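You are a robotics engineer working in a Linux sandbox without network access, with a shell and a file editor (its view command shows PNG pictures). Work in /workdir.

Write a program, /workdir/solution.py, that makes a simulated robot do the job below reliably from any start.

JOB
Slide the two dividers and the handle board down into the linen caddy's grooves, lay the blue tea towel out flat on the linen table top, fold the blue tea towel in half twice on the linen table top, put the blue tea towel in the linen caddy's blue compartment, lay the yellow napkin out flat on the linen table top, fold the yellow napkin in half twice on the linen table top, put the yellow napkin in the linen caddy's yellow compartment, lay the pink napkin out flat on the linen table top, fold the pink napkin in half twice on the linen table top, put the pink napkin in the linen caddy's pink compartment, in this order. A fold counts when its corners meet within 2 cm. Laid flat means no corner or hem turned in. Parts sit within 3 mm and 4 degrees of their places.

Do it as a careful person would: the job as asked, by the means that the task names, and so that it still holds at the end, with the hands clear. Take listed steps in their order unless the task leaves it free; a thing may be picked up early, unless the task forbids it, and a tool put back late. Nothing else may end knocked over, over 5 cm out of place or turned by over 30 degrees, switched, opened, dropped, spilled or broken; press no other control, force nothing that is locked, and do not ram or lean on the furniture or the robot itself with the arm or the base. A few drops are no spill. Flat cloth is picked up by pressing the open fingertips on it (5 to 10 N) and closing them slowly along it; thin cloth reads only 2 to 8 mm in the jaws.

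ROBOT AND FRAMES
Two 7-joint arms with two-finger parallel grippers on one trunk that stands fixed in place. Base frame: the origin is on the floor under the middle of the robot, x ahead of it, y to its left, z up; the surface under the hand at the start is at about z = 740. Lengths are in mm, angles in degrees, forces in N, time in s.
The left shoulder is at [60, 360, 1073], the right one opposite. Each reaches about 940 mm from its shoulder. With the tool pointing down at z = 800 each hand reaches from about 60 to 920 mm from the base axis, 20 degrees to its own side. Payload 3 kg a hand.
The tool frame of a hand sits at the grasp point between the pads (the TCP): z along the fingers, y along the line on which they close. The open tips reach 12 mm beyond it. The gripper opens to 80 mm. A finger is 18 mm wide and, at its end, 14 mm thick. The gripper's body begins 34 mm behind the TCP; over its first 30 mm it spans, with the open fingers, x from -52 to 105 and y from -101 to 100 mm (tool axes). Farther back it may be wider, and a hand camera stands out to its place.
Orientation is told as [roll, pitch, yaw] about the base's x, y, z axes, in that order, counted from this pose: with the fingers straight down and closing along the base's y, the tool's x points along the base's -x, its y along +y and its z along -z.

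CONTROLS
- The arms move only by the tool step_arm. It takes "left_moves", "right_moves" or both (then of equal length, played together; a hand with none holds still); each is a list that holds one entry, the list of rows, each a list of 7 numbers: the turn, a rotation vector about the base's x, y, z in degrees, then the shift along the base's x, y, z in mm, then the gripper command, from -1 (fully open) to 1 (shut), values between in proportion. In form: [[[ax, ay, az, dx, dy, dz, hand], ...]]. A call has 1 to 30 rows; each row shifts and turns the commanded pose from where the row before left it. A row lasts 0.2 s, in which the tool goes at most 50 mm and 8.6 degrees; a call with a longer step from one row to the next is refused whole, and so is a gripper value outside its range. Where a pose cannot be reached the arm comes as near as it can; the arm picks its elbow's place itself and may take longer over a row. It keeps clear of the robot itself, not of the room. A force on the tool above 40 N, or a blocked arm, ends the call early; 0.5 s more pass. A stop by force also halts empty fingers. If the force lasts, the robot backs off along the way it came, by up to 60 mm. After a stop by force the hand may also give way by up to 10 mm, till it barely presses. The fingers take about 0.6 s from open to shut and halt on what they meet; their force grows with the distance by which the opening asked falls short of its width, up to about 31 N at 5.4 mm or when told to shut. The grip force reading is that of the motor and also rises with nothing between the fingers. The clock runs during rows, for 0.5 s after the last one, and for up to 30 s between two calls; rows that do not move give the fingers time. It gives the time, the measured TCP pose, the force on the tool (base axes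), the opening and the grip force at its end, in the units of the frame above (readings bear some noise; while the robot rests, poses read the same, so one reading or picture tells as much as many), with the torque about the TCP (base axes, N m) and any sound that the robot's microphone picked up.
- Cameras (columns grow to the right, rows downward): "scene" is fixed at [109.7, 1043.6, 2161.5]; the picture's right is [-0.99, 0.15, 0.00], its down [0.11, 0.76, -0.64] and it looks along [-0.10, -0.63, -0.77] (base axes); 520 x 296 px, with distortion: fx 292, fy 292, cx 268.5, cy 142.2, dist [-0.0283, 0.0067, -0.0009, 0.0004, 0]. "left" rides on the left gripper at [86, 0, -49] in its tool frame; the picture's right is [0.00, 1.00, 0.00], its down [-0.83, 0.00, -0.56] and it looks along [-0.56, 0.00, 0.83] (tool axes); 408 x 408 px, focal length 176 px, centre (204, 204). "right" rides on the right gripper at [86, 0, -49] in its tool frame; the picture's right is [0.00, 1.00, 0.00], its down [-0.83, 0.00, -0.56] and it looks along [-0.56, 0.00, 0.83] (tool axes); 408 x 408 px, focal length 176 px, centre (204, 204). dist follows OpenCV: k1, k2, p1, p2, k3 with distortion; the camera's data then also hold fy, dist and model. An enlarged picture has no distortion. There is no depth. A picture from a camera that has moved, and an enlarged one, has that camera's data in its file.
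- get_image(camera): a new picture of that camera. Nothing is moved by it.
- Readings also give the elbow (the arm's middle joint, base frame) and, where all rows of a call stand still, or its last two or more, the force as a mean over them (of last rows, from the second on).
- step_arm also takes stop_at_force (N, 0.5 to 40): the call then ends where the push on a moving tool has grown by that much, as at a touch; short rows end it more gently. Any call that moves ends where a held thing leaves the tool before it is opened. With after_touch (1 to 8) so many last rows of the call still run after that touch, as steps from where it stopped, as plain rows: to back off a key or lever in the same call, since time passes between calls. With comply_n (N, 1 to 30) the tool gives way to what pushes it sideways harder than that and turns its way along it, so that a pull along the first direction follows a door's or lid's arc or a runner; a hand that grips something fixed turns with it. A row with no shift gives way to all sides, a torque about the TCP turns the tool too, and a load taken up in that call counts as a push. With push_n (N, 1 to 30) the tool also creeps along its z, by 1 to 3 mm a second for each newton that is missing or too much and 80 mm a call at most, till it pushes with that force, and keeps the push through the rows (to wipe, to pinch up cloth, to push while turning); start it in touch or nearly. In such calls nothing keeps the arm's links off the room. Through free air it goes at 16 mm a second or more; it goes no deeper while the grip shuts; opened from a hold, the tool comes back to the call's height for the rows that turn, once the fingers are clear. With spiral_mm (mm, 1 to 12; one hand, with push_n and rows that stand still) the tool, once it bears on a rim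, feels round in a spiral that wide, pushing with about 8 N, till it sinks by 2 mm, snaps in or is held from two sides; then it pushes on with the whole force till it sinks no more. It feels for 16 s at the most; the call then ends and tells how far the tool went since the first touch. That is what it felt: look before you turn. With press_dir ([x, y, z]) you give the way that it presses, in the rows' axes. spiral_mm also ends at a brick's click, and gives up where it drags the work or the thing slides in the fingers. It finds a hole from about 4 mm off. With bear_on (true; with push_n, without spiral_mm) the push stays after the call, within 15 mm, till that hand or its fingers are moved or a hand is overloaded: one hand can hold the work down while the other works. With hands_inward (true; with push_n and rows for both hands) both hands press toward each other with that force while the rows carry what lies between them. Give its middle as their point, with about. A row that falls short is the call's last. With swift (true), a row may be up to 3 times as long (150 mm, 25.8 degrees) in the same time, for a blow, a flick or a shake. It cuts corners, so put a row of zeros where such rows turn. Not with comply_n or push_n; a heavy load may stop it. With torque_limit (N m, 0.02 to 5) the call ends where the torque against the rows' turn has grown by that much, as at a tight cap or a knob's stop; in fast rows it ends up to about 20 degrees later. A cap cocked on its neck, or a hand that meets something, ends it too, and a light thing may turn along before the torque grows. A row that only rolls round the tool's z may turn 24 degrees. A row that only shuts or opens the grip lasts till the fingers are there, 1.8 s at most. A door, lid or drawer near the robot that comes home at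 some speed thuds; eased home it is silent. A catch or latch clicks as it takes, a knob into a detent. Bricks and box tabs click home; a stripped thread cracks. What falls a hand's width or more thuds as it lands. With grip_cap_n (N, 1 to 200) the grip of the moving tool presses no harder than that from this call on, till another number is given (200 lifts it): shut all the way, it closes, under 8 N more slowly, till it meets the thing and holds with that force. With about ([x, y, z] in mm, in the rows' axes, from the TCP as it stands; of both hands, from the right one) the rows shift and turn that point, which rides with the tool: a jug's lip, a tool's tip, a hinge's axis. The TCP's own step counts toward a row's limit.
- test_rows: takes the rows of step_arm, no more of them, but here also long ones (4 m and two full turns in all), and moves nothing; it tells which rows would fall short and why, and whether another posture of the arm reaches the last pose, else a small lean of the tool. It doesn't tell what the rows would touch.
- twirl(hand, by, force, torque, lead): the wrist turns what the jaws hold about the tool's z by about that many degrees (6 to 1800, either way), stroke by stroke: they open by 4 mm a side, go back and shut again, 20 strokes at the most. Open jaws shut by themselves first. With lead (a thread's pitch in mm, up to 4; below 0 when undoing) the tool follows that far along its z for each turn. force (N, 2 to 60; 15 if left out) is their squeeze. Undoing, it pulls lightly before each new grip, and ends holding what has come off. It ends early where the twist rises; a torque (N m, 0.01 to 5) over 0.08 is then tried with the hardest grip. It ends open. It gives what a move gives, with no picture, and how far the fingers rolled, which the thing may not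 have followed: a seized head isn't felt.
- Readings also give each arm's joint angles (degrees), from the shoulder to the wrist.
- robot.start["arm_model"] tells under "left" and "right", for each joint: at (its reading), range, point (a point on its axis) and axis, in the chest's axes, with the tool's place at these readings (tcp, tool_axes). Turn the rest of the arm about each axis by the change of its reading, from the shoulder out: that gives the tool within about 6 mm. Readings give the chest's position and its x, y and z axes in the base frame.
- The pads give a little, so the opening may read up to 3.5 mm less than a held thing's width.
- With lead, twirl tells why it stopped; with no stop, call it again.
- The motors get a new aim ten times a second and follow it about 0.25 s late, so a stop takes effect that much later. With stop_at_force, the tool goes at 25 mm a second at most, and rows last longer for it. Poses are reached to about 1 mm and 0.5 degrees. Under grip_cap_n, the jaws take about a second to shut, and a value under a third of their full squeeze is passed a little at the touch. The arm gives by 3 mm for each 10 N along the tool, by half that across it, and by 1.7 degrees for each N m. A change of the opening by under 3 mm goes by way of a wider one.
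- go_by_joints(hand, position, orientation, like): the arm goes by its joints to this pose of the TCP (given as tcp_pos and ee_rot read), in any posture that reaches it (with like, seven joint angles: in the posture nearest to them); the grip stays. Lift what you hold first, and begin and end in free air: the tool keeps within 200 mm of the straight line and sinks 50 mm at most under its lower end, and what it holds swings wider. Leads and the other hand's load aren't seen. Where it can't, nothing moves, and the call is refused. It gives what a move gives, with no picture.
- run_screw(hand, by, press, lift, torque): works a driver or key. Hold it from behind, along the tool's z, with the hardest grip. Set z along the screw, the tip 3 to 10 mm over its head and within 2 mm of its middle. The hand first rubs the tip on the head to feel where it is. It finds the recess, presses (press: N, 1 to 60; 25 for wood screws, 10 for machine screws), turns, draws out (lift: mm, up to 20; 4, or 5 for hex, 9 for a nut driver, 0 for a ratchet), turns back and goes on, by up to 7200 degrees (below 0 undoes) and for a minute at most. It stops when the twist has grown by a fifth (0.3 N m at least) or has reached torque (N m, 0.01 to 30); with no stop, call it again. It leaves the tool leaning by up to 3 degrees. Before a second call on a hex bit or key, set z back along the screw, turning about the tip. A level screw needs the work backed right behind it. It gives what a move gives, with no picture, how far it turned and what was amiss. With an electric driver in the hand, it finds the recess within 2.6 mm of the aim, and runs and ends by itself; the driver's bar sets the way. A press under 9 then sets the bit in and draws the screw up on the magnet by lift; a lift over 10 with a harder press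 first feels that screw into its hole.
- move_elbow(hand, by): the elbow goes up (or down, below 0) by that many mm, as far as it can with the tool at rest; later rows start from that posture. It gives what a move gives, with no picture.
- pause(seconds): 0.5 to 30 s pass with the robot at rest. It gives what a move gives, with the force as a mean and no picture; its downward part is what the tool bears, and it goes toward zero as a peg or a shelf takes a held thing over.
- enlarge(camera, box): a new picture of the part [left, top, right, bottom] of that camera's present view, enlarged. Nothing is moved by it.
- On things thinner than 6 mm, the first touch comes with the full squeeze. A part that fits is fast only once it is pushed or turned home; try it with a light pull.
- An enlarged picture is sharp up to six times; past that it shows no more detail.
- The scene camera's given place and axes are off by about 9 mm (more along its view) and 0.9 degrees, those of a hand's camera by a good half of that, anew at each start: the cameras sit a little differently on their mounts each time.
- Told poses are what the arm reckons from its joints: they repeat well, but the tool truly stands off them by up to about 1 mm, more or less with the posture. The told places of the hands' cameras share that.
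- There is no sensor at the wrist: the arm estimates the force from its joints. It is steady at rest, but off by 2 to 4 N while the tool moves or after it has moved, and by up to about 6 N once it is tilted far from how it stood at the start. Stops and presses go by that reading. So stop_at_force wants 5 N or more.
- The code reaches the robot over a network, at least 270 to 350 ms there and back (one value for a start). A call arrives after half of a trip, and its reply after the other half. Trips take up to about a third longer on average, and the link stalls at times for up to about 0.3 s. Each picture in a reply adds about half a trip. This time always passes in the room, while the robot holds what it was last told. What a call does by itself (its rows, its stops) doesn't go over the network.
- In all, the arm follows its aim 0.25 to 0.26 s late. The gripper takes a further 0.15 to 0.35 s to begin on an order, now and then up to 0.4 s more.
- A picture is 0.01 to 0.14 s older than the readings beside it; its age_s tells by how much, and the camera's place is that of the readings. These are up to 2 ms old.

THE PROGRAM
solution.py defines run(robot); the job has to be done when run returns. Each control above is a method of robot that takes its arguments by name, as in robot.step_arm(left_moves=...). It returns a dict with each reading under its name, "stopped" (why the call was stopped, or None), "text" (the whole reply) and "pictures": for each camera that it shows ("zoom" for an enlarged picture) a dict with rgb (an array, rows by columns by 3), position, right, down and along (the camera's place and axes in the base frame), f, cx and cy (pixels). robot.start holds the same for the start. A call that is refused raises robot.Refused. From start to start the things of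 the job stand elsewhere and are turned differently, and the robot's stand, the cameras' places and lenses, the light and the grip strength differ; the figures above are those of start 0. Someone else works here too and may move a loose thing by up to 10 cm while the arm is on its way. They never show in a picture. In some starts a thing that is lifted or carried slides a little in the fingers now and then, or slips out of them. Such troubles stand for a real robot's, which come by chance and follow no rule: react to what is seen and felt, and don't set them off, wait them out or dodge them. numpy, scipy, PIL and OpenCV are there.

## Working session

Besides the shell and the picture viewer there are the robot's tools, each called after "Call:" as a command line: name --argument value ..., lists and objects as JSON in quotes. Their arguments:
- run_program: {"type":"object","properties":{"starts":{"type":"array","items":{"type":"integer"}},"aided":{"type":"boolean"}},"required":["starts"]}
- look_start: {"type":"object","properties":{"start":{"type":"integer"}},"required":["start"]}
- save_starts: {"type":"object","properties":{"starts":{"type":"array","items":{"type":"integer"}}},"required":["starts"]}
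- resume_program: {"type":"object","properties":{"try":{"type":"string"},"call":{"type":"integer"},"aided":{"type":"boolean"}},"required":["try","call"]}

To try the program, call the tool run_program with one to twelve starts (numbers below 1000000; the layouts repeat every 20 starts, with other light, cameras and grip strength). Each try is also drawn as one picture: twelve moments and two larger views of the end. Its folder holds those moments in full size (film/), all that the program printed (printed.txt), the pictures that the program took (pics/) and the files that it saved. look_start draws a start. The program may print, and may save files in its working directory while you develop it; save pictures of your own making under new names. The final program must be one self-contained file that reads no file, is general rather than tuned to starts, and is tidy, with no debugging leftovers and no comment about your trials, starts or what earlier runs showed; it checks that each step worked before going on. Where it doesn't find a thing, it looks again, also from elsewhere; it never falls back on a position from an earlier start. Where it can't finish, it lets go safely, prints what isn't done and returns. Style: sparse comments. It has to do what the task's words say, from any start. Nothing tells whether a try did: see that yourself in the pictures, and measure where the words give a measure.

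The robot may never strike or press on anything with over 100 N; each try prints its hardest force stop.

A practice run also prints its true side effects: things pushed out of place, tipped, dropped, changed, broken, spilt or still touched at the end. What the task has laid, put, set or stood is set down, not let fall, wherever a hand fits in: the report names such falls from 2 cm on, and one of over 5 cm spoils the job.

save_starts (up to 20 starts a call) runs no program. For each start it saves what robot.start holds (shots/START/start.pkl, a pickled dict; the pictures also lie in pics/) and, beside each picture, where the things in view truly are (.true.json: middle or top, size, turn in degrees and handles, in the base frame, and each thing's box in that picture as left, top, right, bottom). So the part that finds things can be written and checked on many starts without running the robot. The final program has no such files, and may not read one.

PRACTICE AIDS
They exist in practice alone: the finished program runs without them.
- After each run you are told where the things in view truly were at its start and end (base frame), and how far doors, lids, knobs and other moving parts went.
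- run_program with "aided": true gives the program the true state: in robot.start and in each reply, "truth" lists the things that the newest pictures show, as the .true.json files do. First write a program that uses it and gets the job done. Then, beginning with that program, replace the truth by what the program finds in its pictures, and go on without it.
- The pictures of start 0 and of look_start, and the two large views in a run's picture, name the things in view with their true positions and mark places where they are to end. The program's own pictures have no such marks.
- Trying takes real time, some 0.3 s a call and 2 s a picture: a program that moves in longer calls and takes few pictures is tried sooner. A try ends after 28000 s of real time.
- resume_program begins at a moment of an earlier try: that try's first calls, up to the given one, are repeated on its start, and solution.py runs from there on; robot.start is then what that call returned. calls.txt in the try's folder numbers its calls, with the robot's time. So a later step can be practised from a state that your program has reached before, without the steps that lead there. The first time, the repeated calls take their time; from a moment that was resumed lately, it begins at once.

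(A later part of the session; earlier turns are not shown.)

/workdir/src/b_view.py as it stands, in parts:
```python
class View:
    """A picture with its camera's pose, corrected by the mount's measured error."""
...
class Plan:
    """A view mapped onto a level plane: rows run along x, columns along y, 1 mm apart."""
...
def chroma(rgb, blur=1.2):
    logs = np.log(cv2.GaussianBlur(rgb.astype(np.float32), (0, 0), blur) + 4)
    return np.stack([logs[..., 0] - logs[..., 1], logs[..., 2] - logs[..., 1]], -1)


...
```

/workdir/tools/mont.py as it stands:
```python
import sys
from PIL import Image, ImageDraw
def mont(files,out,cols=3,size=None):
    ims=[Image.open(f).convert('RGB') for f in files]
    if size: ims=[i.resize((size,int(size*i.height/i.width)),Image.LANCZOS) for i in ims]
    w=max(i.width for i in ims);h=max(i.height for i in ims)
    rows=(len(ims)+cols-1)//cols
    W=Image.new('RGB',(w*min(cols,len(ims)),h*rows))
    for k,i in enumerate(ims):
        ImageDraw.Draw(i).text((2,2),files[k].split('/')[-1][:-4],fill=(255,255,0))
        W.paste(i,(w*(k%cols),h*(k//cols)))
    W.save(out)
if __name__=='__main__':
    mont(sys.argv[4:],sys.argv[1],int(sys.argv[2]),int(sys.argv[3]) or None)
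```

View /workdir/view/a.png

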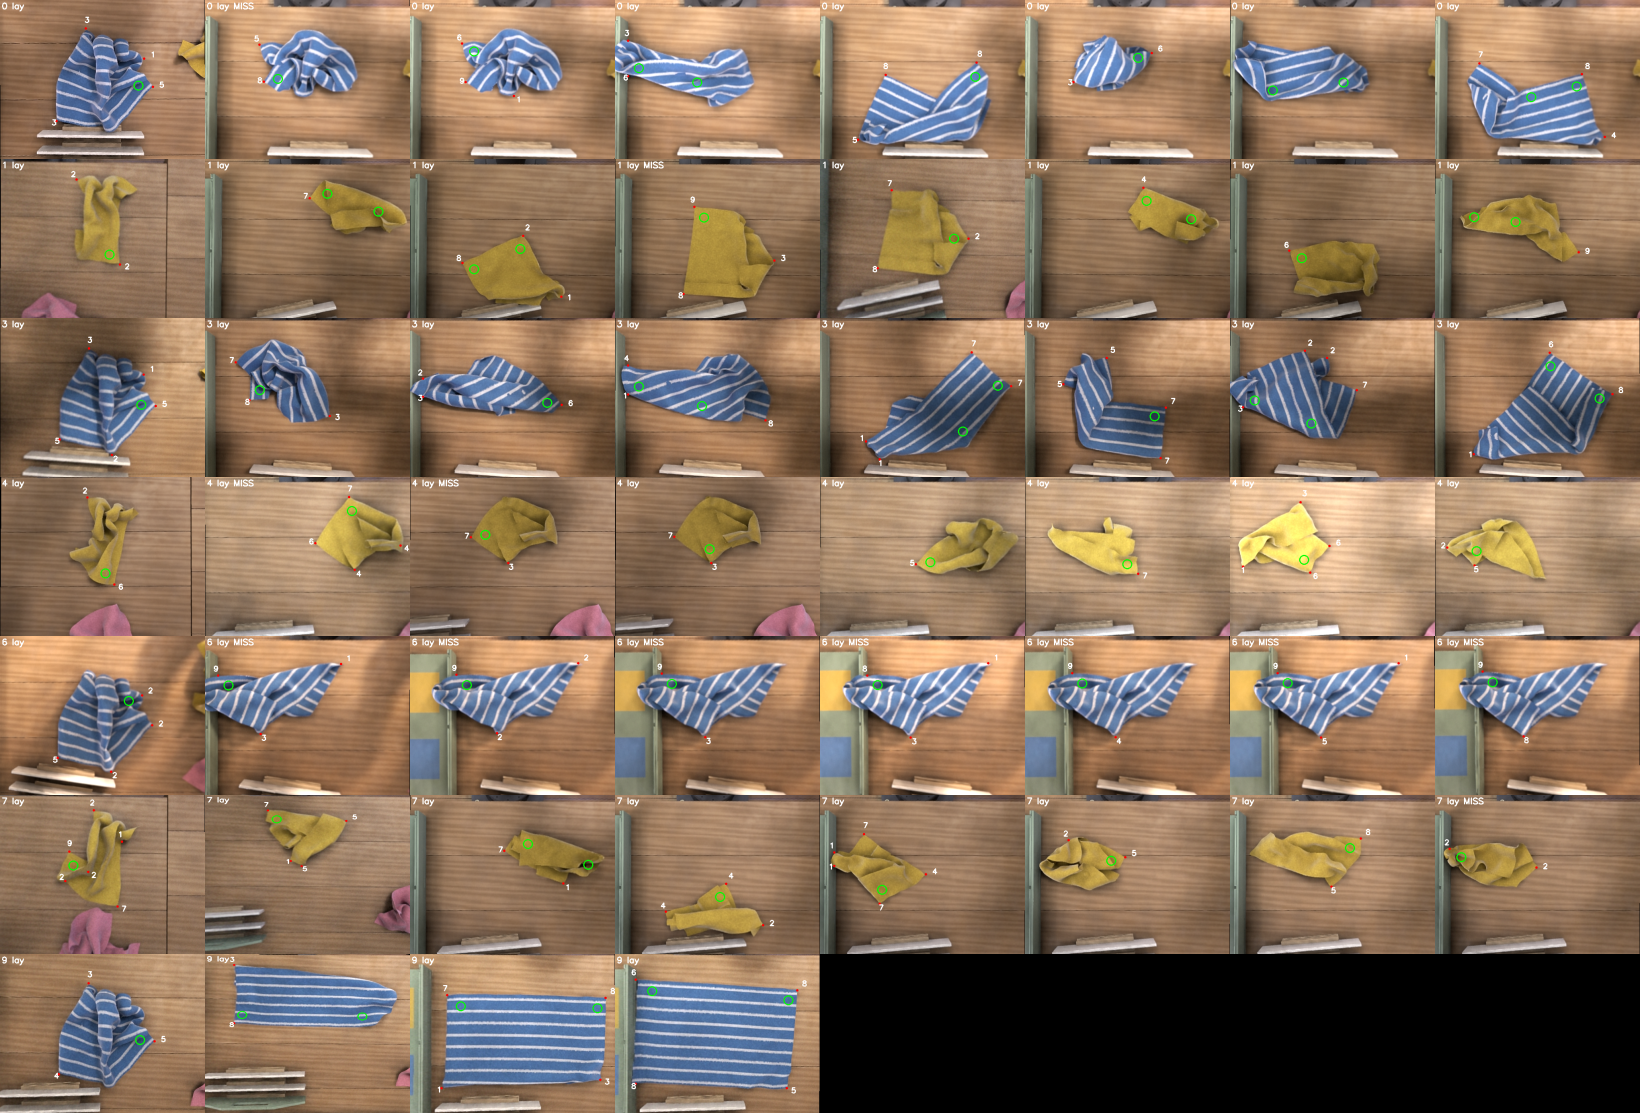

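```bash
cd /workdir && cut -c1-200 runs/016_start42/log.txt | tail -12; python3 - <<'E'
import pickle,glob,numpy as np
f=sorted(glob.glob('runs/016_start42/p*.pkl'))[-2]
p=pickle.load(open(f,'rb'))
for t in p['truth']:
    if 'napkin' in t['name']: print(t)
for k in range(20):
    import json
    T=json.load(open(glob.glob(f'shots/{k}/pics/*scene.true.json')[0]))
    T=T if isinstance(T,list) else T.get('things',T)
    d={t['name']:t for t in T}
    c=d["linen caddy's blue compartment"]['top']; tx,ty=c[0]+48,c[1]+384
    print(k,[ (n[:4],np.round(np.array(d[n]['centre'][:2])-(tx,ty)).astype(int).tolist(),[int(v) for v in d[n]['size']]) for n in ('blue tea towel','yellow napkin','pink napkin') if n in d])
E
```

```text
[ 548  288] smooth 0.98
[ 627  326] smooth 1.0
[ 631  329] FLAT 1.0 [251, 250, 253, 247] [741. 751. 741. 741.] seen [260. 255. 258. 256.] err [-1.4 -6.5]
[ 656  346] pinch True [(2.1, 16.2), (2.1, 12.4)]
[ 662  349] hang [[403,90,785],[403,92,784],[370,-154,781],[409,-154,786]] o=0.09 top=908
[ 683  361] FOLD1 [2, 252, 4, 252, 252, 252] [[389,96,742],[387,96,742],[383,-156,745],[385,-156,741]] o=0.51 top=753
[ 703  373] pinch True [(3.2, 26.2)]
[ 717  378] hang [[383,-80,790],[384,-81,793],[411,-78,776],[391,-73,758]] o=0.11 top=917 [3.0]
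[ 740  389] FOLD2 [4, 15, 29, 31, 15, 35] [[398,-85,747],[401,-88,747],[390,-96,741],[368,-77,744]] o=0.28 top=759
[ 758  400] pinch True [(3.2, 25.8)]
[ 781  407] hang [20, 49, 41, 29, 45, 48] 3.0
[ 807  418] END [15, 33, 18, 31, 23, 45] [[-53, 45, 759], [-53, 31, 753], [-65, 62, 749], [-56, 76, 756]] 0.3
{'name': 'yellow napkin', 'centre': [472.0, 366.0, 758.0], 'corners': [[367.0, 343.0, 741.0], [537.0, 279.0, 769.0], [596.0, 399.0, 744.0], [394.0, 448.0, 756.0]], 'top_z': 798.0, 'own_corners': [[394.0, 448.0, 756.0], [367.0, 343.0, 741.0], [467.0, 282.0, 742.0], [596.0, 399.0, 744.0]], 'lies_open': 0.34}
{'name': 'pink napkin', 'centre': [452.0, -33.0, 744.0], 'corners': [[393.0, 32.0, 741.0], [368.0, -77.0, 744.0], [517.0, -92.0, 741.0], [517.0, 26.0, 758.0]], 'top_z': 759.0, 'own_corners': [[398.0, -85.0, 747.0], [401.0, -88.0, 747.0], [390.0, -96.0, 741.0], [368.0, -77.0, 744.0]], 'lies_open': 0.28}Traceback (most recent call last):
  File "<stdin>", line 12, in <module>
KeyError: 'size'
```

```bash
cd /workdir && python3 - <<'E'
import pickle,glob,numpy as np,cv2
fs=sorted(glob.glob('runs/016_start42/p*.pkl'))[-4:]+sorted(glob.glob('runs/016_start41/p*.pkl'))[2:6]
ims=[pickle.load(open(f,'rb'))['rgb'][...,::-1] for f in fs]
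cv2.imwrite('view/a.png',np.vstack([np.hstack(ims[:4]),np.hstack(ims[4:])]))
E
```

```text
(no output)
```

View /workdir/view/a.png

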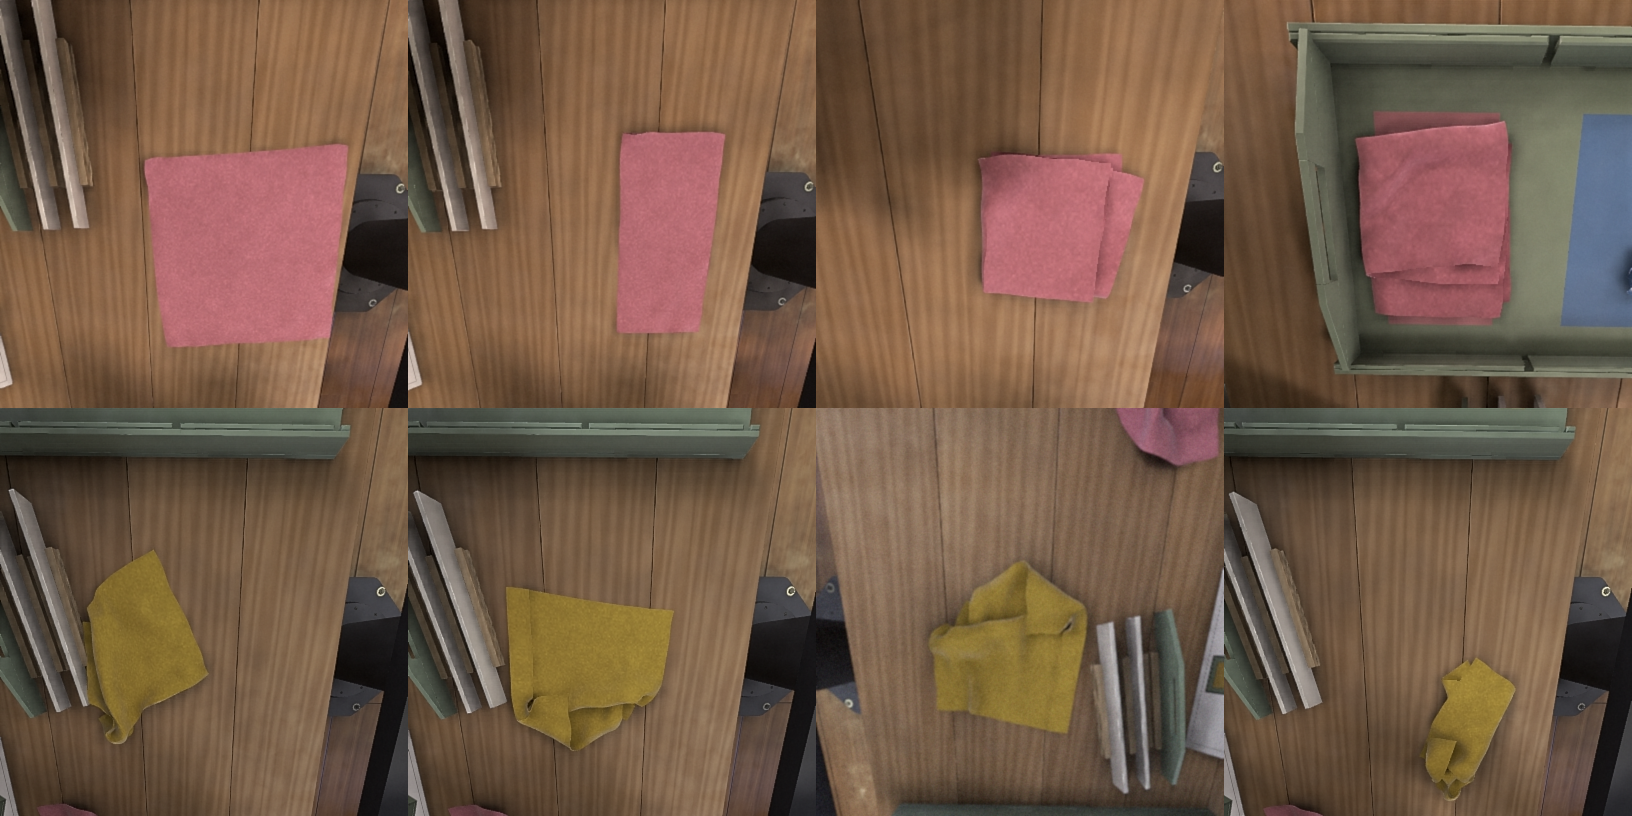

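```bash
cd /workdir && ls runs/016_start49 runs/016_start49/film | head -50; tail -22 runs/016_start49/calls.txt | cut -c1-220
```

```text
runs/016_start49:
calls.txt
film
film.png
log.txt
p001_lay.pkl
p002_lay.pkl
p003_lay.pkl
p004_lay.pkl
p005_lay.pkl
p006_lay.pkl
p007_lay.pkl
p008_lay.pkl
pics
printed.txt
solution.py
v001.png
v003.png
v004.png
v005.png

runs/016_start49/film:
00_0s.png
01_12s.png
02_27s.png
03_37s.png
04_54s.png
05_66s.png
06_87s.png
07_98s.png
08_110s.png
09_126s.png
10_142s.png
11_156s.png
47 111.6 s step_arm
48 114.3 s step_arm
49 114.7 s enlarge
50 115.3 s test_rows
51 118.8 s step_arm
52 120.5 s step_arm
53 122.2 s step_arm
54 123.8 s step_arm
55 125.5 s step_arm
56 129.2 s step_arm
57 130.6 s step_arm
58 133.7 s step_arm
59 135.7 s step_arm
60 136.7 s step_arm
61 142.4 s step_arm
62 144.5 s step_arm
63 147.9 s step_arm
64 148.3 s enlarge
65 151.9 s step_arm
66 152.3 s enlarge
67 155.2 s step_arm
68 155.6 s enlarge
```

```bash
cd /workdir && python3 tools/mont.py view/a.png 4 400 runs/016_start49/film/0[789]*.png runs/016_start49/film/1[01]*.png; python3 -c "
from PIL import Image; print(Image.open('view/a.png').size, Image.open('runs/016_start49/film/10_142s.png').size)"
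```

```text
(1600, 500) (640, 400)
```

View /workdir/view/a.png

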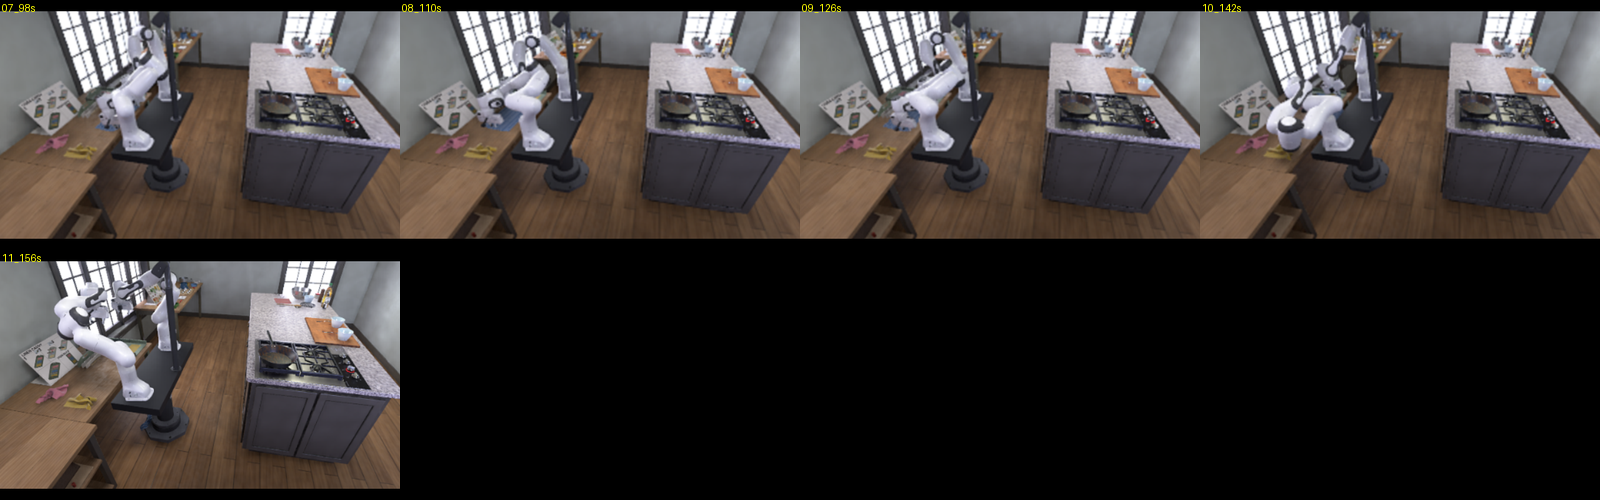

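```bash
cd /workdir
ls runs/006_start20 runs/005_start0 | head -70; cat exp/e4.py; sed -n 1,200p exp/e3.py
```

```text
runs/005_start0:
calls.txt
film
film.png
log.txt
p01_top.pkl
p01_top.png
p02_side.pkl
p02_side.png
p03_side.pkl
p03_side.png
p04_over.pkl
p04_over.png
p05_in.pkl
p05_in.png
p06_over.pkl
p06_over.png
p07_in.pkl
p07_in.png
p08_over.pkl
p08_over.png
p09_in.pkl
p09_in.png
p10_end.pkl
p10_end.png
pics
printed.txt
solution.py

runs/006_start20:
calls.txt
film
film.png
log.txt
p01_cal.pkl
p01_cal.png
p02_cal.pkl
p02_cal.png
p03_cal.pkl
p03_cal.png
p04_cal.pkl
p04_cal.png
p05_pre.pkl
p05_pre.png
p06_held.pkl
p06_held.png
p07_over.pkl
p07_over.png
p08_part.pkl
p08_part.png
p09_pre.pkl
p09_pre.png
p10_held.pkl
p10_held.png
p11_over.pkl
p11_over.png
p12_part.pkl
p12_part.png
p13_towel.pkl
p13_towel.png
p14_pinched.pkl
p14_pinched.png
p15_hang.pkl
p15_hang.png
pics
printed.txt
solution.py
def run(robot):
    b = Bot(robot); st = robot.start
    cad = A(*thing(st, "linen caddy's blue compartment")[0]['top']); tx, ty = cad[0] + 48, cad[1] + 384
    b.move({'left': ([450, 450, 1050],)})
    h = 'right'
    for dx, dy, z, yaw, pitch in [(-60, 0, 1000, 0, 25), (-60, 0, 930, 90, 15), (-80, 0, 1000, 160, 10), (-83, -50, 850, 90, 0)]:
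        b.move({h: ([cad[0] + dx, cad[1] + dy, z], ori(0, pitch, yaw))}); b.pic(h, 'cal')
    bs = sorted(thing(st, 'white divider'), key=lambda t: t['centre'][0]) + thing(st, 'caddy handle board')
    for t, gx in zip(bs, (-83, 83, -249)):
        c = A(*t['centre']); top = t['foot_top_z'][1]; R = ori(0, 0, t['yaw'] + 180)
        off = 50
        c = c + R[:, 0] * off
        if np.hypot(c[0] - 60, c[1] + 360) > 800: log('skip', c); continue
        gz = top - 1 if top < 800 else top - 6
        b.path({h: [([c[0], c[1], 860], R, G(26)), ([c[0], c[1], top + 25], R)]})
        b.pic(h, 'pre')
        b.move({h: ([c[0], c[1], gz], R)}, step=10); log('at', b.st(h))
        b.move({h: (None, None, 1)}); log('shut', b.st(h))
        b.pic(h, 'held')
        R = ori(0, 0, 90); g = A(cad[0] + gx, cad[1] - off, gz)
        r = b.path({h: [(c * [1, 1, 0] + [0, 0, gz + 52], None), (g + [0, 0, 52], R)]}, step=25)
        if r['stopped']:
            b.move({h: look_at(A(tx - 100, ty - 150, 1100), A(tx - 50, ty - 150, 740), (1, 0, 0))}); r = b.pic(h, 'lost')
            log([(t['name'], t.get('centre'), t.get('yaw'), t.get('tilt')) for t in r['truth'] if 'board' in t['name'] or 'div' in t['name']])
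            continue
        servo(b, h, g + [0, 0, 47], R); log('over', b.st(h))
        r = b.pic(h, 'over'); log([(t['name'], t.get('centre'), t.get('yaw'), t.get('tilt')) for t in r['truth'] if 'board' in t['name'] or 'div' in t['name']])
        b.move({h: (g + [0, 0, 35], R)}, step=3, stop_at_force=8); log('down', b.st(h))
        b.pic(h, 'part')
        b.move({h: (g + [0, 0, 2], R)}, step=5, stop_at_force=8); log('down', b.st(h))
        b.move({h: (None, None, G(30))})
        b.move({h: (b.pos(h) + [0, 0, 90],)})
    r = overview(b, tx, ty, 'towel')
    C, o = corners(b, 'blue tea towel', r)
    i = int(np.argmin(C[:, 0])); c = C[i]; m = C.mean(0); d = (m - c)[:2]; d /= np.linalg.norm(d)
    ang = np.degrees(np.arctan2(d[1], d[0]))
    var = int(st['left_tcp_pos'][0] * 10) % 2
    b.move({'left': ([400, 420 + ty, 1050], ori())})
    pinch(b, {h: (c[:2] + d * 25, ori(0, 0, ang + 90 * var))})
    b.pic(h, 'pinched')
    b.path({h: [(b.pos(h) + [30, 0, 100],), ([tx - 200, ty, 1290], ori(0, 0, 90))]}, step=30); log('up', var, b.st(h))
    b.move({'left': look_at(A(tx - 200, ty + 420, 1080), A(tx - 200, ty, 1080))})
    r = b.pic('left', 'hang', [64, 64, 344, 344]); C, o = corners(b, 'blue tea towel', r)
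    log(C.tolist(), 'dist', np.linalg.norm(C - C[i], axis=1), C[i] - b.pos(h))
def run(robot):
    b = Bot(robot)
    cad = A(*thing(robot.start, "linen caddy's blue compartment")[0]['top'])
    b.move({'left': ([450, 450, 1050],)})
    if robot.start['left_tcp_pos'][0] < 500:
        g = cad + [-83, 117, 40]
        b.move({'right': look_at(g + [0, 0, 170], g, (1, 0, 0))}); b.pic('right', 'top', [170, 170, 238, 238])
        b.move({'right': look_at(g + [0, -150, 110], g, (0, 0, 1))}); b.pic('right', 'side', [150, 130, 258, 238])
        g = cad + [-249, 117, 40]
        b.move({'right': look_at(g + [0, -150, 110], g, (0, 0, 1))}); b.pic('right', 'side', [150, 130, 258, 238])
    for s in boards(b):
        b.pic('right', s, [144, 130, 264, 250])
    b.move({'right': look_at(cad + [0, 0, 350], cad, (1, 0, 0))}); r = b.pic('right', 'end')
    log([ (t['name'], t.get('centre'), t.get('yaw'), t.get('tilt')) for t in r['truth'] if 'centre' in t])
```

```bash
cd /workdir && python3 - <<'E'
import pickle,glob,numpy as np,cv2
ims=[]
for k in (0,9,10,13):
    s=pickle.load(open(f'shots/{k}/start.pkl','rb'))
    ims.append(np.vstack([s['pictures'][h]['rgb'][...,::-1] for h in ('left','right')]))
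cv2.imwrite('view/a.png',np.hstack(ims))
import json
T=json.load(open(glob.glob(f'shots/0/pics/*scene.true.json')[0]))
for t in (T if isinstance(T,list) else T['things']): print(json.dumps({k:v for k,v in t.items() if k not in('box','corners','own_corners')}))
E
```

```text
{"name": "caddy handle board", "centre": [809.0, -18.0, 780.0], "size": [239.0, 6.0, 70.0], "yaw": -91.0, "tilt": 0, "foot_top_z": [745.0, 815.0]}
{"name": "white divider", "centre": [733.0, -16.0, 765.0], "size": [239.0, 6.0, 40.0], "yaw": -91.0, "tilt": 0, "foot_top_z": [745.0, 785.0]}
{"name": "white divider", "centre": [771.0, -17.0, 765.0], "size": [239.0, 6.0, 40.0], "yaw": -91.0, "tilt": 0, "foot_top_z": [745.0, 785.0]}
{"name": "blue tea towel", "centre": [599.0, 7.0, 757.0], "top_z": 803.0, "lies_open": 0.4}
{"name": "linen table top", "top": [724.0, -11.0, 740.0], "size": [1088.0, 690.0], "yaw": -90.0}
{"name": "linen caddy's blue compartment", "top": [676.0, -395.0, 748.0], "size": [228.0, 158.0], "yaw": -90.0}
{"name": "yellow napkin", "centre": [493.0, 292.0, 757.0], "top_z": 798.0, "lies_open": 0.34}
{"name": "linen caddy's yellow compartment", "top": [510.0, -395.0, 748.0], "size": [228.0, 158.0], "yaw": -90.0}
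{"name": "pink napkin", "centre": [717.0, 392.0, 756.0], "top_z": 790.0, "lies_open": 0.29}
{"name": "linen caddy's pink compartment", "top": [842.0, -395.0, 748.0], "size": [228.0, 158.0], "yaw": -90.0}
{"name": "linen caddy", "centre": [676.0, -395.0, 779.0], "size": [250.0, 524.0, 78.0], "yaw": -90.0, "tilt": 0, "foot_top_z": [740.0, 818.0]}
```

View /workdir/view/a.png

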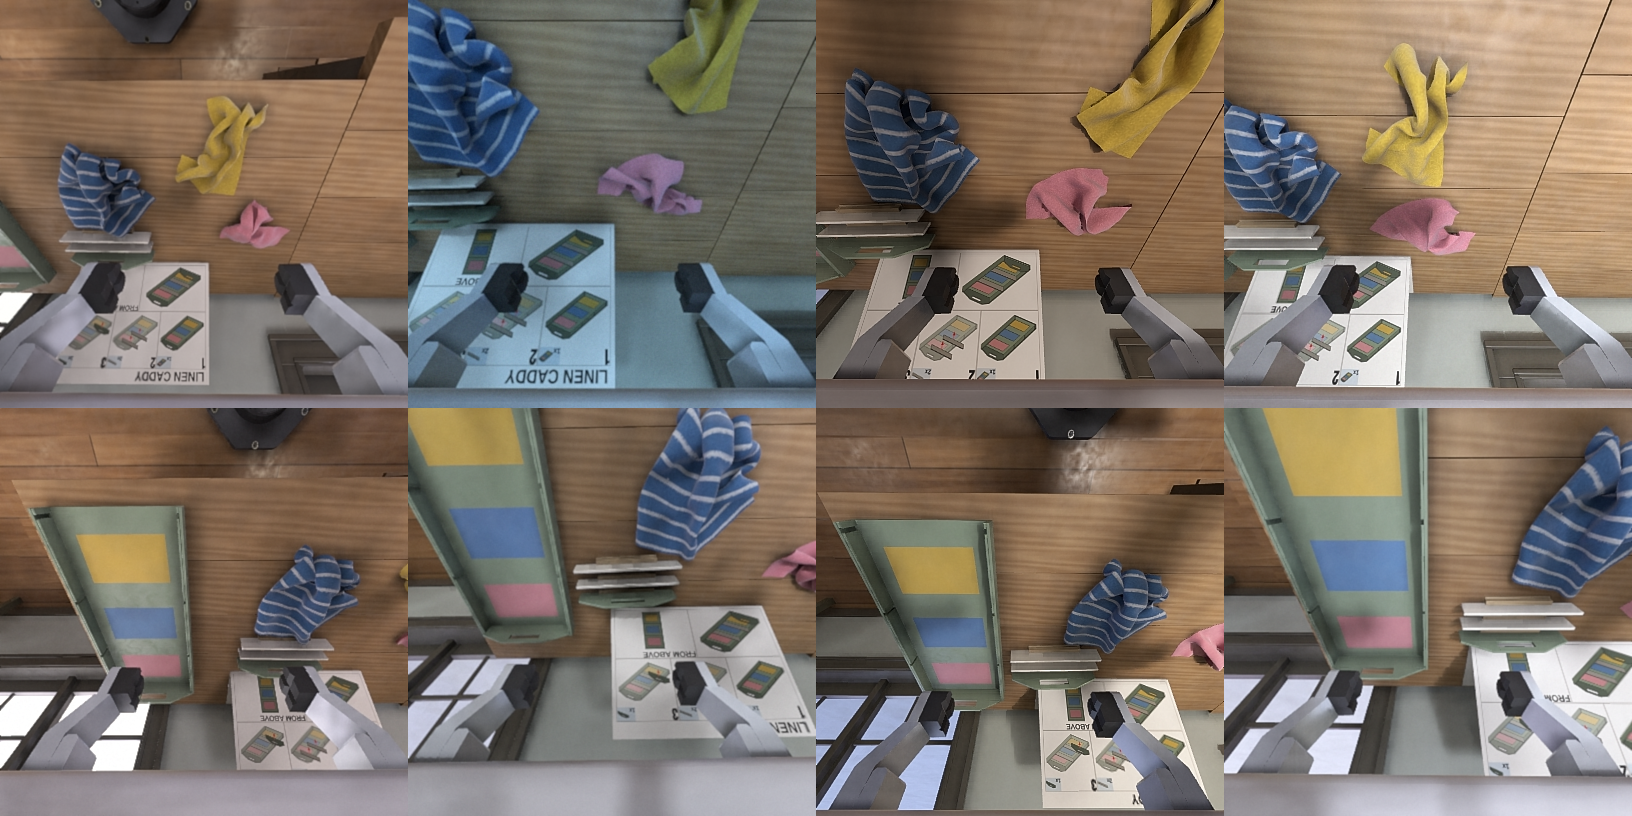

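```bash
cd /workdir && python3 tools/mont.py view/a.png 4 408 runs/005_start0/p0[123]*.png runs/005_start0/p10*.png runs/006_start20/p0[5678]*.png runs/006_start20/p0[1234]*.png
```

```text
(no output)
```

View /workdir/view/a.png

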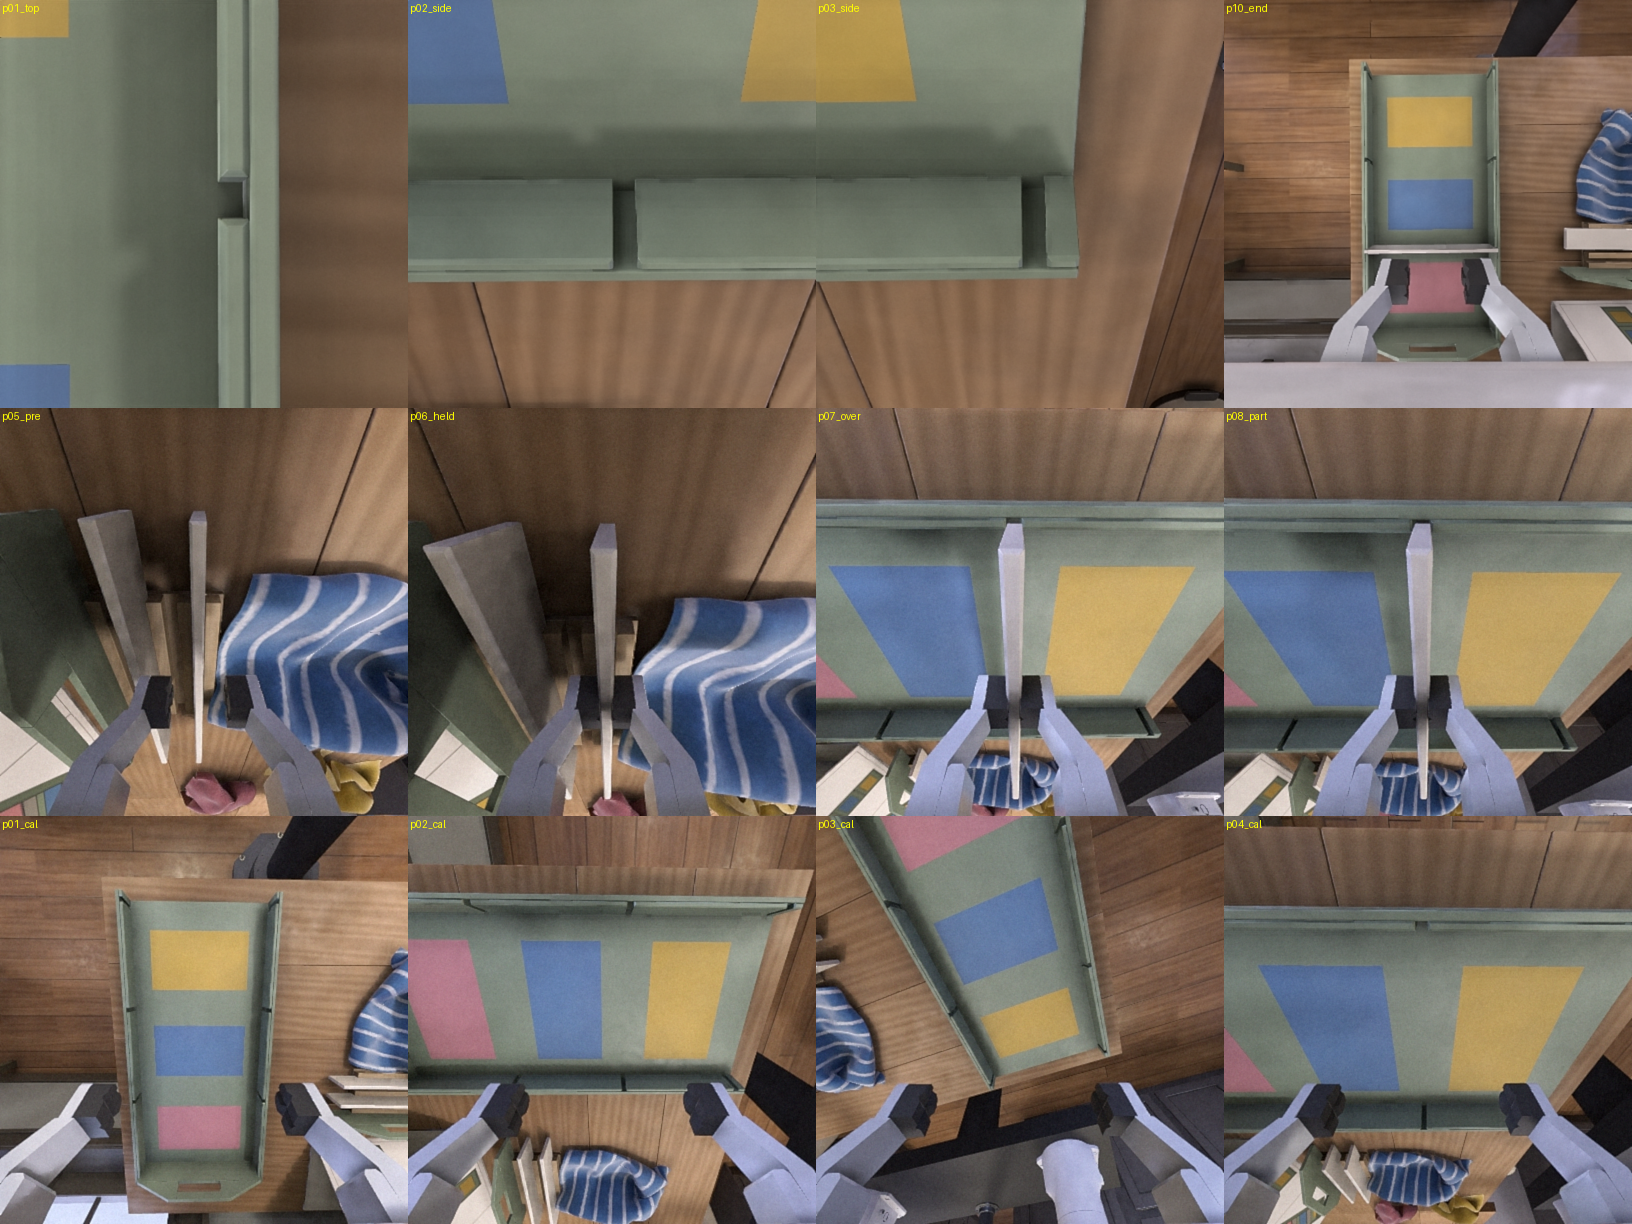

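```bash
cd /workdir && ls runs/006_start2*/p1[3-6]_{over,held}.png 2>/dev/null; grep -h "over\|^.*at " runs/006_start2[12]/log.txt | cut -c1-170 | head -12; python3 tools/mont.py view/a.png 5 340 $(ls runs/006_start2*/p15_over.png | head -5) $(ls runs/006_start2*/p14_held.png | head -5)  runs/006_start2[1-5]/p07_over.png
```

```text
runs/006_start21/p14_held.png
runs/006_start21/p15_over.png
runs/006_start22/p14_held.png
runs/006_start22/p15_over.png
runs/006_start23/p14_held.png
runs/006_start23/p15_over.png
runs/006_start24/p14_held.png
runs/006_start24/p15_over.png
runs/006_start26/p14_held.png
runs/006_start26/p15_over.png
runs/006_start28/p14_held.png
runs/006_start28/p15_over.png
runs/006_start29/p14_held.png
runs/006_start29/p15_over.png
[  21] at right t=19.7 p=[ 656.7 -104.9  783.8] r=[0.0, 0.1, 101.9] f=[-0.3  0.2  1.1] w=25.7 g=0.2
[  35] over right t=28.2 p=[ 493.3 -394.7  830.6] r=[0.3, -0.1, 89.6] f=[0.3 1.5 1.4] w=5.3 g=38.1
[  53] at right t=41.8 p=[694.2 -96.9 784. ] r=[0.1, 0.0, 101.8] f=[-0.3  0.8  0.2] w=26.4 g=0.1
[  64] over right t=50.0 p=[ 658.9 -394.6  830.4] r=[-0.3, -0.1, 90.3] f=[ 0.9 -0.2  1.2] w=5.3 g=38.5
[  81] at right t=62.6 p=[731.1 -90.1 809. ] r=[-0.2, 0.1, 102.2] f=[-0.2  0.2  2. ] w=26.4 g=0.0
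[  98] over right t=73.4 p=[ 326.9 -395.6  856.5] r=[-0.1, -0.3, 89.7] f=[-0.2  0.  -0.2] w=5.5 g=37.5
[  21] at right t=20.6 p=[ 688.2 -218.7  784.1] r=[0.4, -0.2, 93.3] f=[-1.1  1.4 -0.1] w=25.7 g=0.1
[  32] over right t=28.6 p=[ 542.2 -494.9  831.7] r=[0.3, -0.2, 89.9] f=[ 0.6  1.8 -1.1] w=5.1 g=43.5
[  49] at right t=41.5 p=[ 725.1 -214.7  783.9] r=[0.1, 0.5, 93.1] f=[-0.1  1.5  0.7] w=25.9 g=0.1
[  63] over right t=49.3 p=[ 709.3 -495.1  830.7] r=[0.4, 0.2, 90.2] f=[-1.7  1.8  0.1] w=5.1 g=43.0
[  80] at right t=61.9 p=[ 764.1 -212.9  809.1] r=[-0.2, 0.0, 93.2] f=[0.1 2.  1.9] w=25.9 g=0.1
[  94] over right t=71.6 p=[ 376.4 -495.3  855.7] r=[-0.2, -0.1, 90.3] f=[-0.1  1.5  0.3] w=5.4 g=43.5
```

View /workdir/view/a.png

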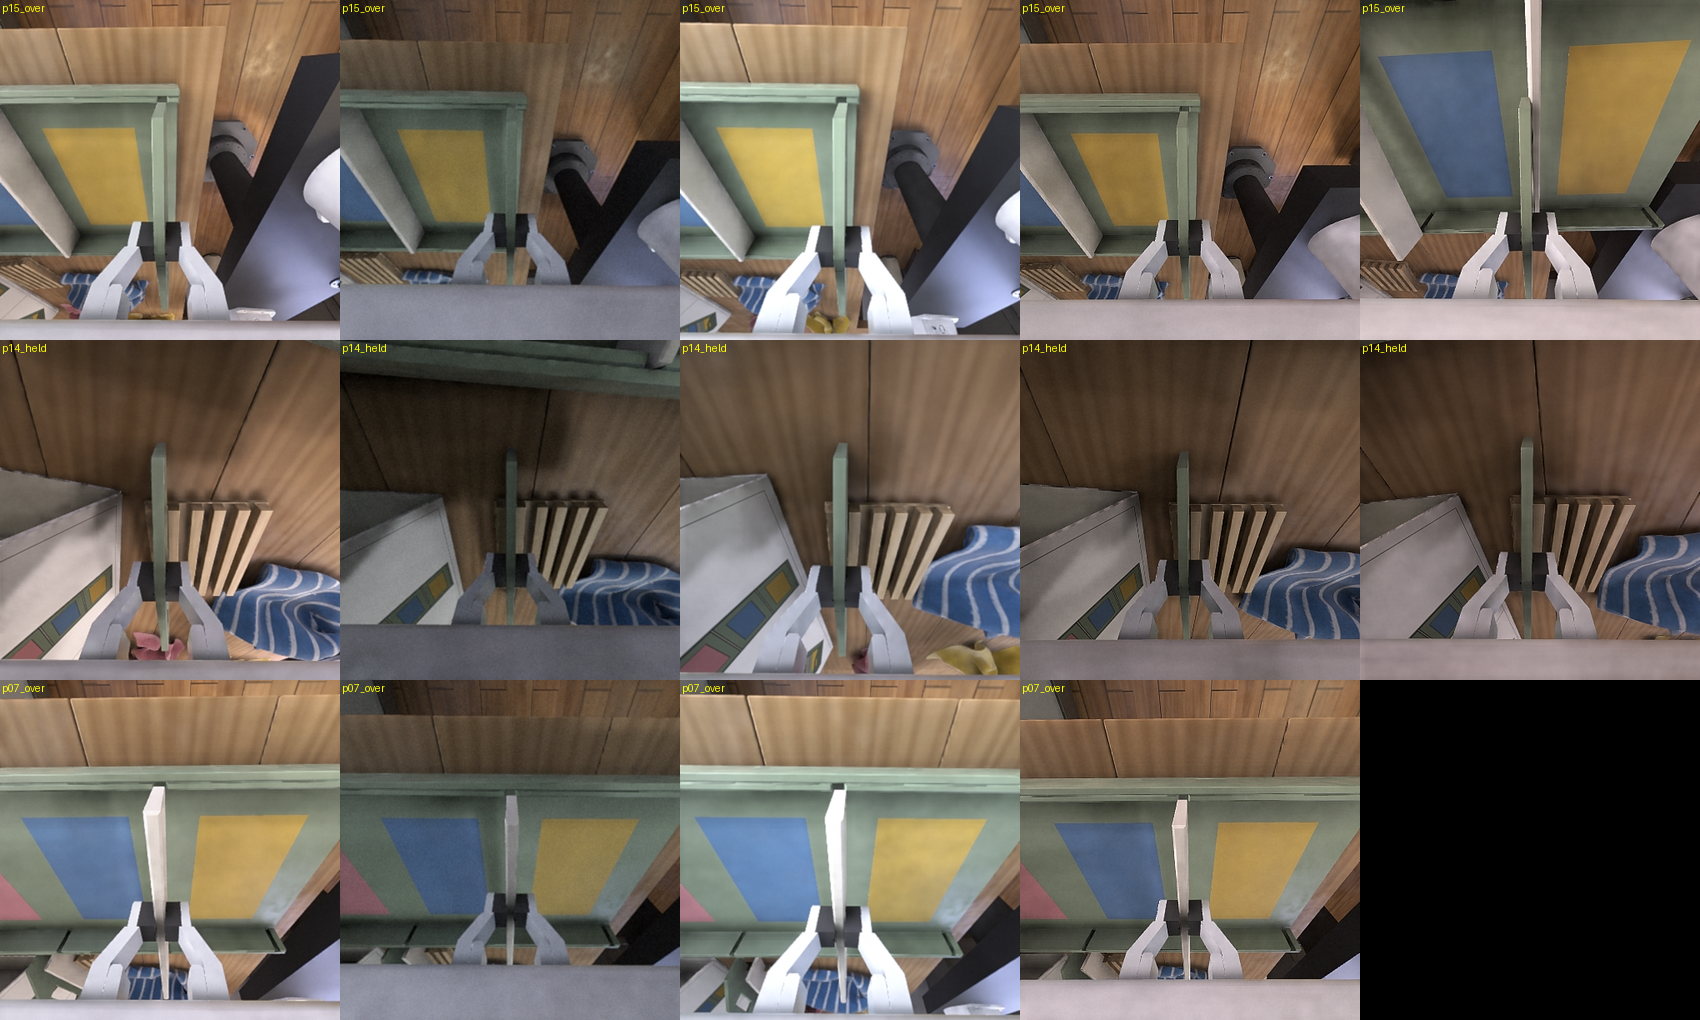

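```bash
cd /workdir && mkdir -p dev && cat > dev/common.py <<'E'
import glob,pickle,json,sys
import numpy as np
np.set_printoptions(precision=2,suppress=True,linewidth=200)
def load(*parts):
    g={}
    exec(''.join(open(f).read() for f in sorted(glob.glob('/workdir/src/*.py')) if not parts or f.split('/')[-1][0] in parts),g)
    return g
def pk(f): return pickle.load(open(f,'rb'))
def th(T,n): return [t for t in T if t['name']==n]
def shot_truth(k):
    T=json.load(open(glob.glob(f'/workdir/shots/{k}/pics/*scene.true.json')[0])); return T if isinstance(T,list) else T['things']
E
cat > dev/t_col.py <<'E'
from common import *
globals().update(load('a','b'))
for d in sorted(glob.glob('/workdir/runs/006_start2*')):
    p=pk(d+'/p02_cal.pkl'); c=np.array(th(p['truth'],"linen caddy's blue compartment")[0]['top'])
    v=View(p); pl=Plan(v,c[:2]-(280,160),c[:2]+(280,260),748); ch=chroma(pl.rgb)
    at=lambda x,y,a=20,b=40: np.median(ch[280+x-a:280+x+a,160+y-b:160+y+b].reshape(-1,2),0)
    g=at(-83,0,15); w=at(-150,210,60,25)
    print(d[-2:],'wood',w,'green-wood',g-w,'Y',at(-166,0)-g,'B',at(0,0)-g,'P',at(160,0)-g)
print(p.keys())
E
cd dev && python3 t_col.py
```

```text
20 wood [ 0.21 -0.22] green-wood [-0.25  0.14] Y [ 0.22 -0.42] B [-0.17  0.36] P [0.41 0.18]
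21 wood [ 0.23 -0.24] green-wood [-0.28  0.11] Y [ 0.23 -0.45] B [-0.18  0.38] P [0.4  0.18]
22 wood [ 0.16 -0.19] green-wood [-0.28  0.08] Y [ 0.24 -0.43] B [-0.17  0.4 ] P [0.45 0.19]
23 wood [ 0.18 -0.18] green-wood [-0.28  0.09] Y [ 0.24 -0.45] B [-0.18  0.37] P [0.42 0.18]
24 wood [ 0.24 -0.22] green-wood [-0.28  0.07] Y [ 0.24 -0.44] B [-0.17  0.41] P [0.46 0.19]
26 wood [ 0.26 -0.19] green-wood [-0.28  0.05] Y [ 0.24 -0.44] B [-0.17  0.41] P [0.45 0.19]
28 wood [ 0.15 -0.13] green-wood [-0.29  0.09] Y [ 0.24 -0.43] B [-0.17  0.39] P [0.43 0.19]
29 wood [ 0.26 -0.26] green-wood [-0.31  0.13] Y [ 0.24 -0.45] B [-0.16  0.41] P [0.44 0.2 ]
dict_keys(['position', 'right', 'down', 'along', 'f', 'cx', 'cy', 'age_s', 'rgb', 'truth', 'hand', 'state'])
```

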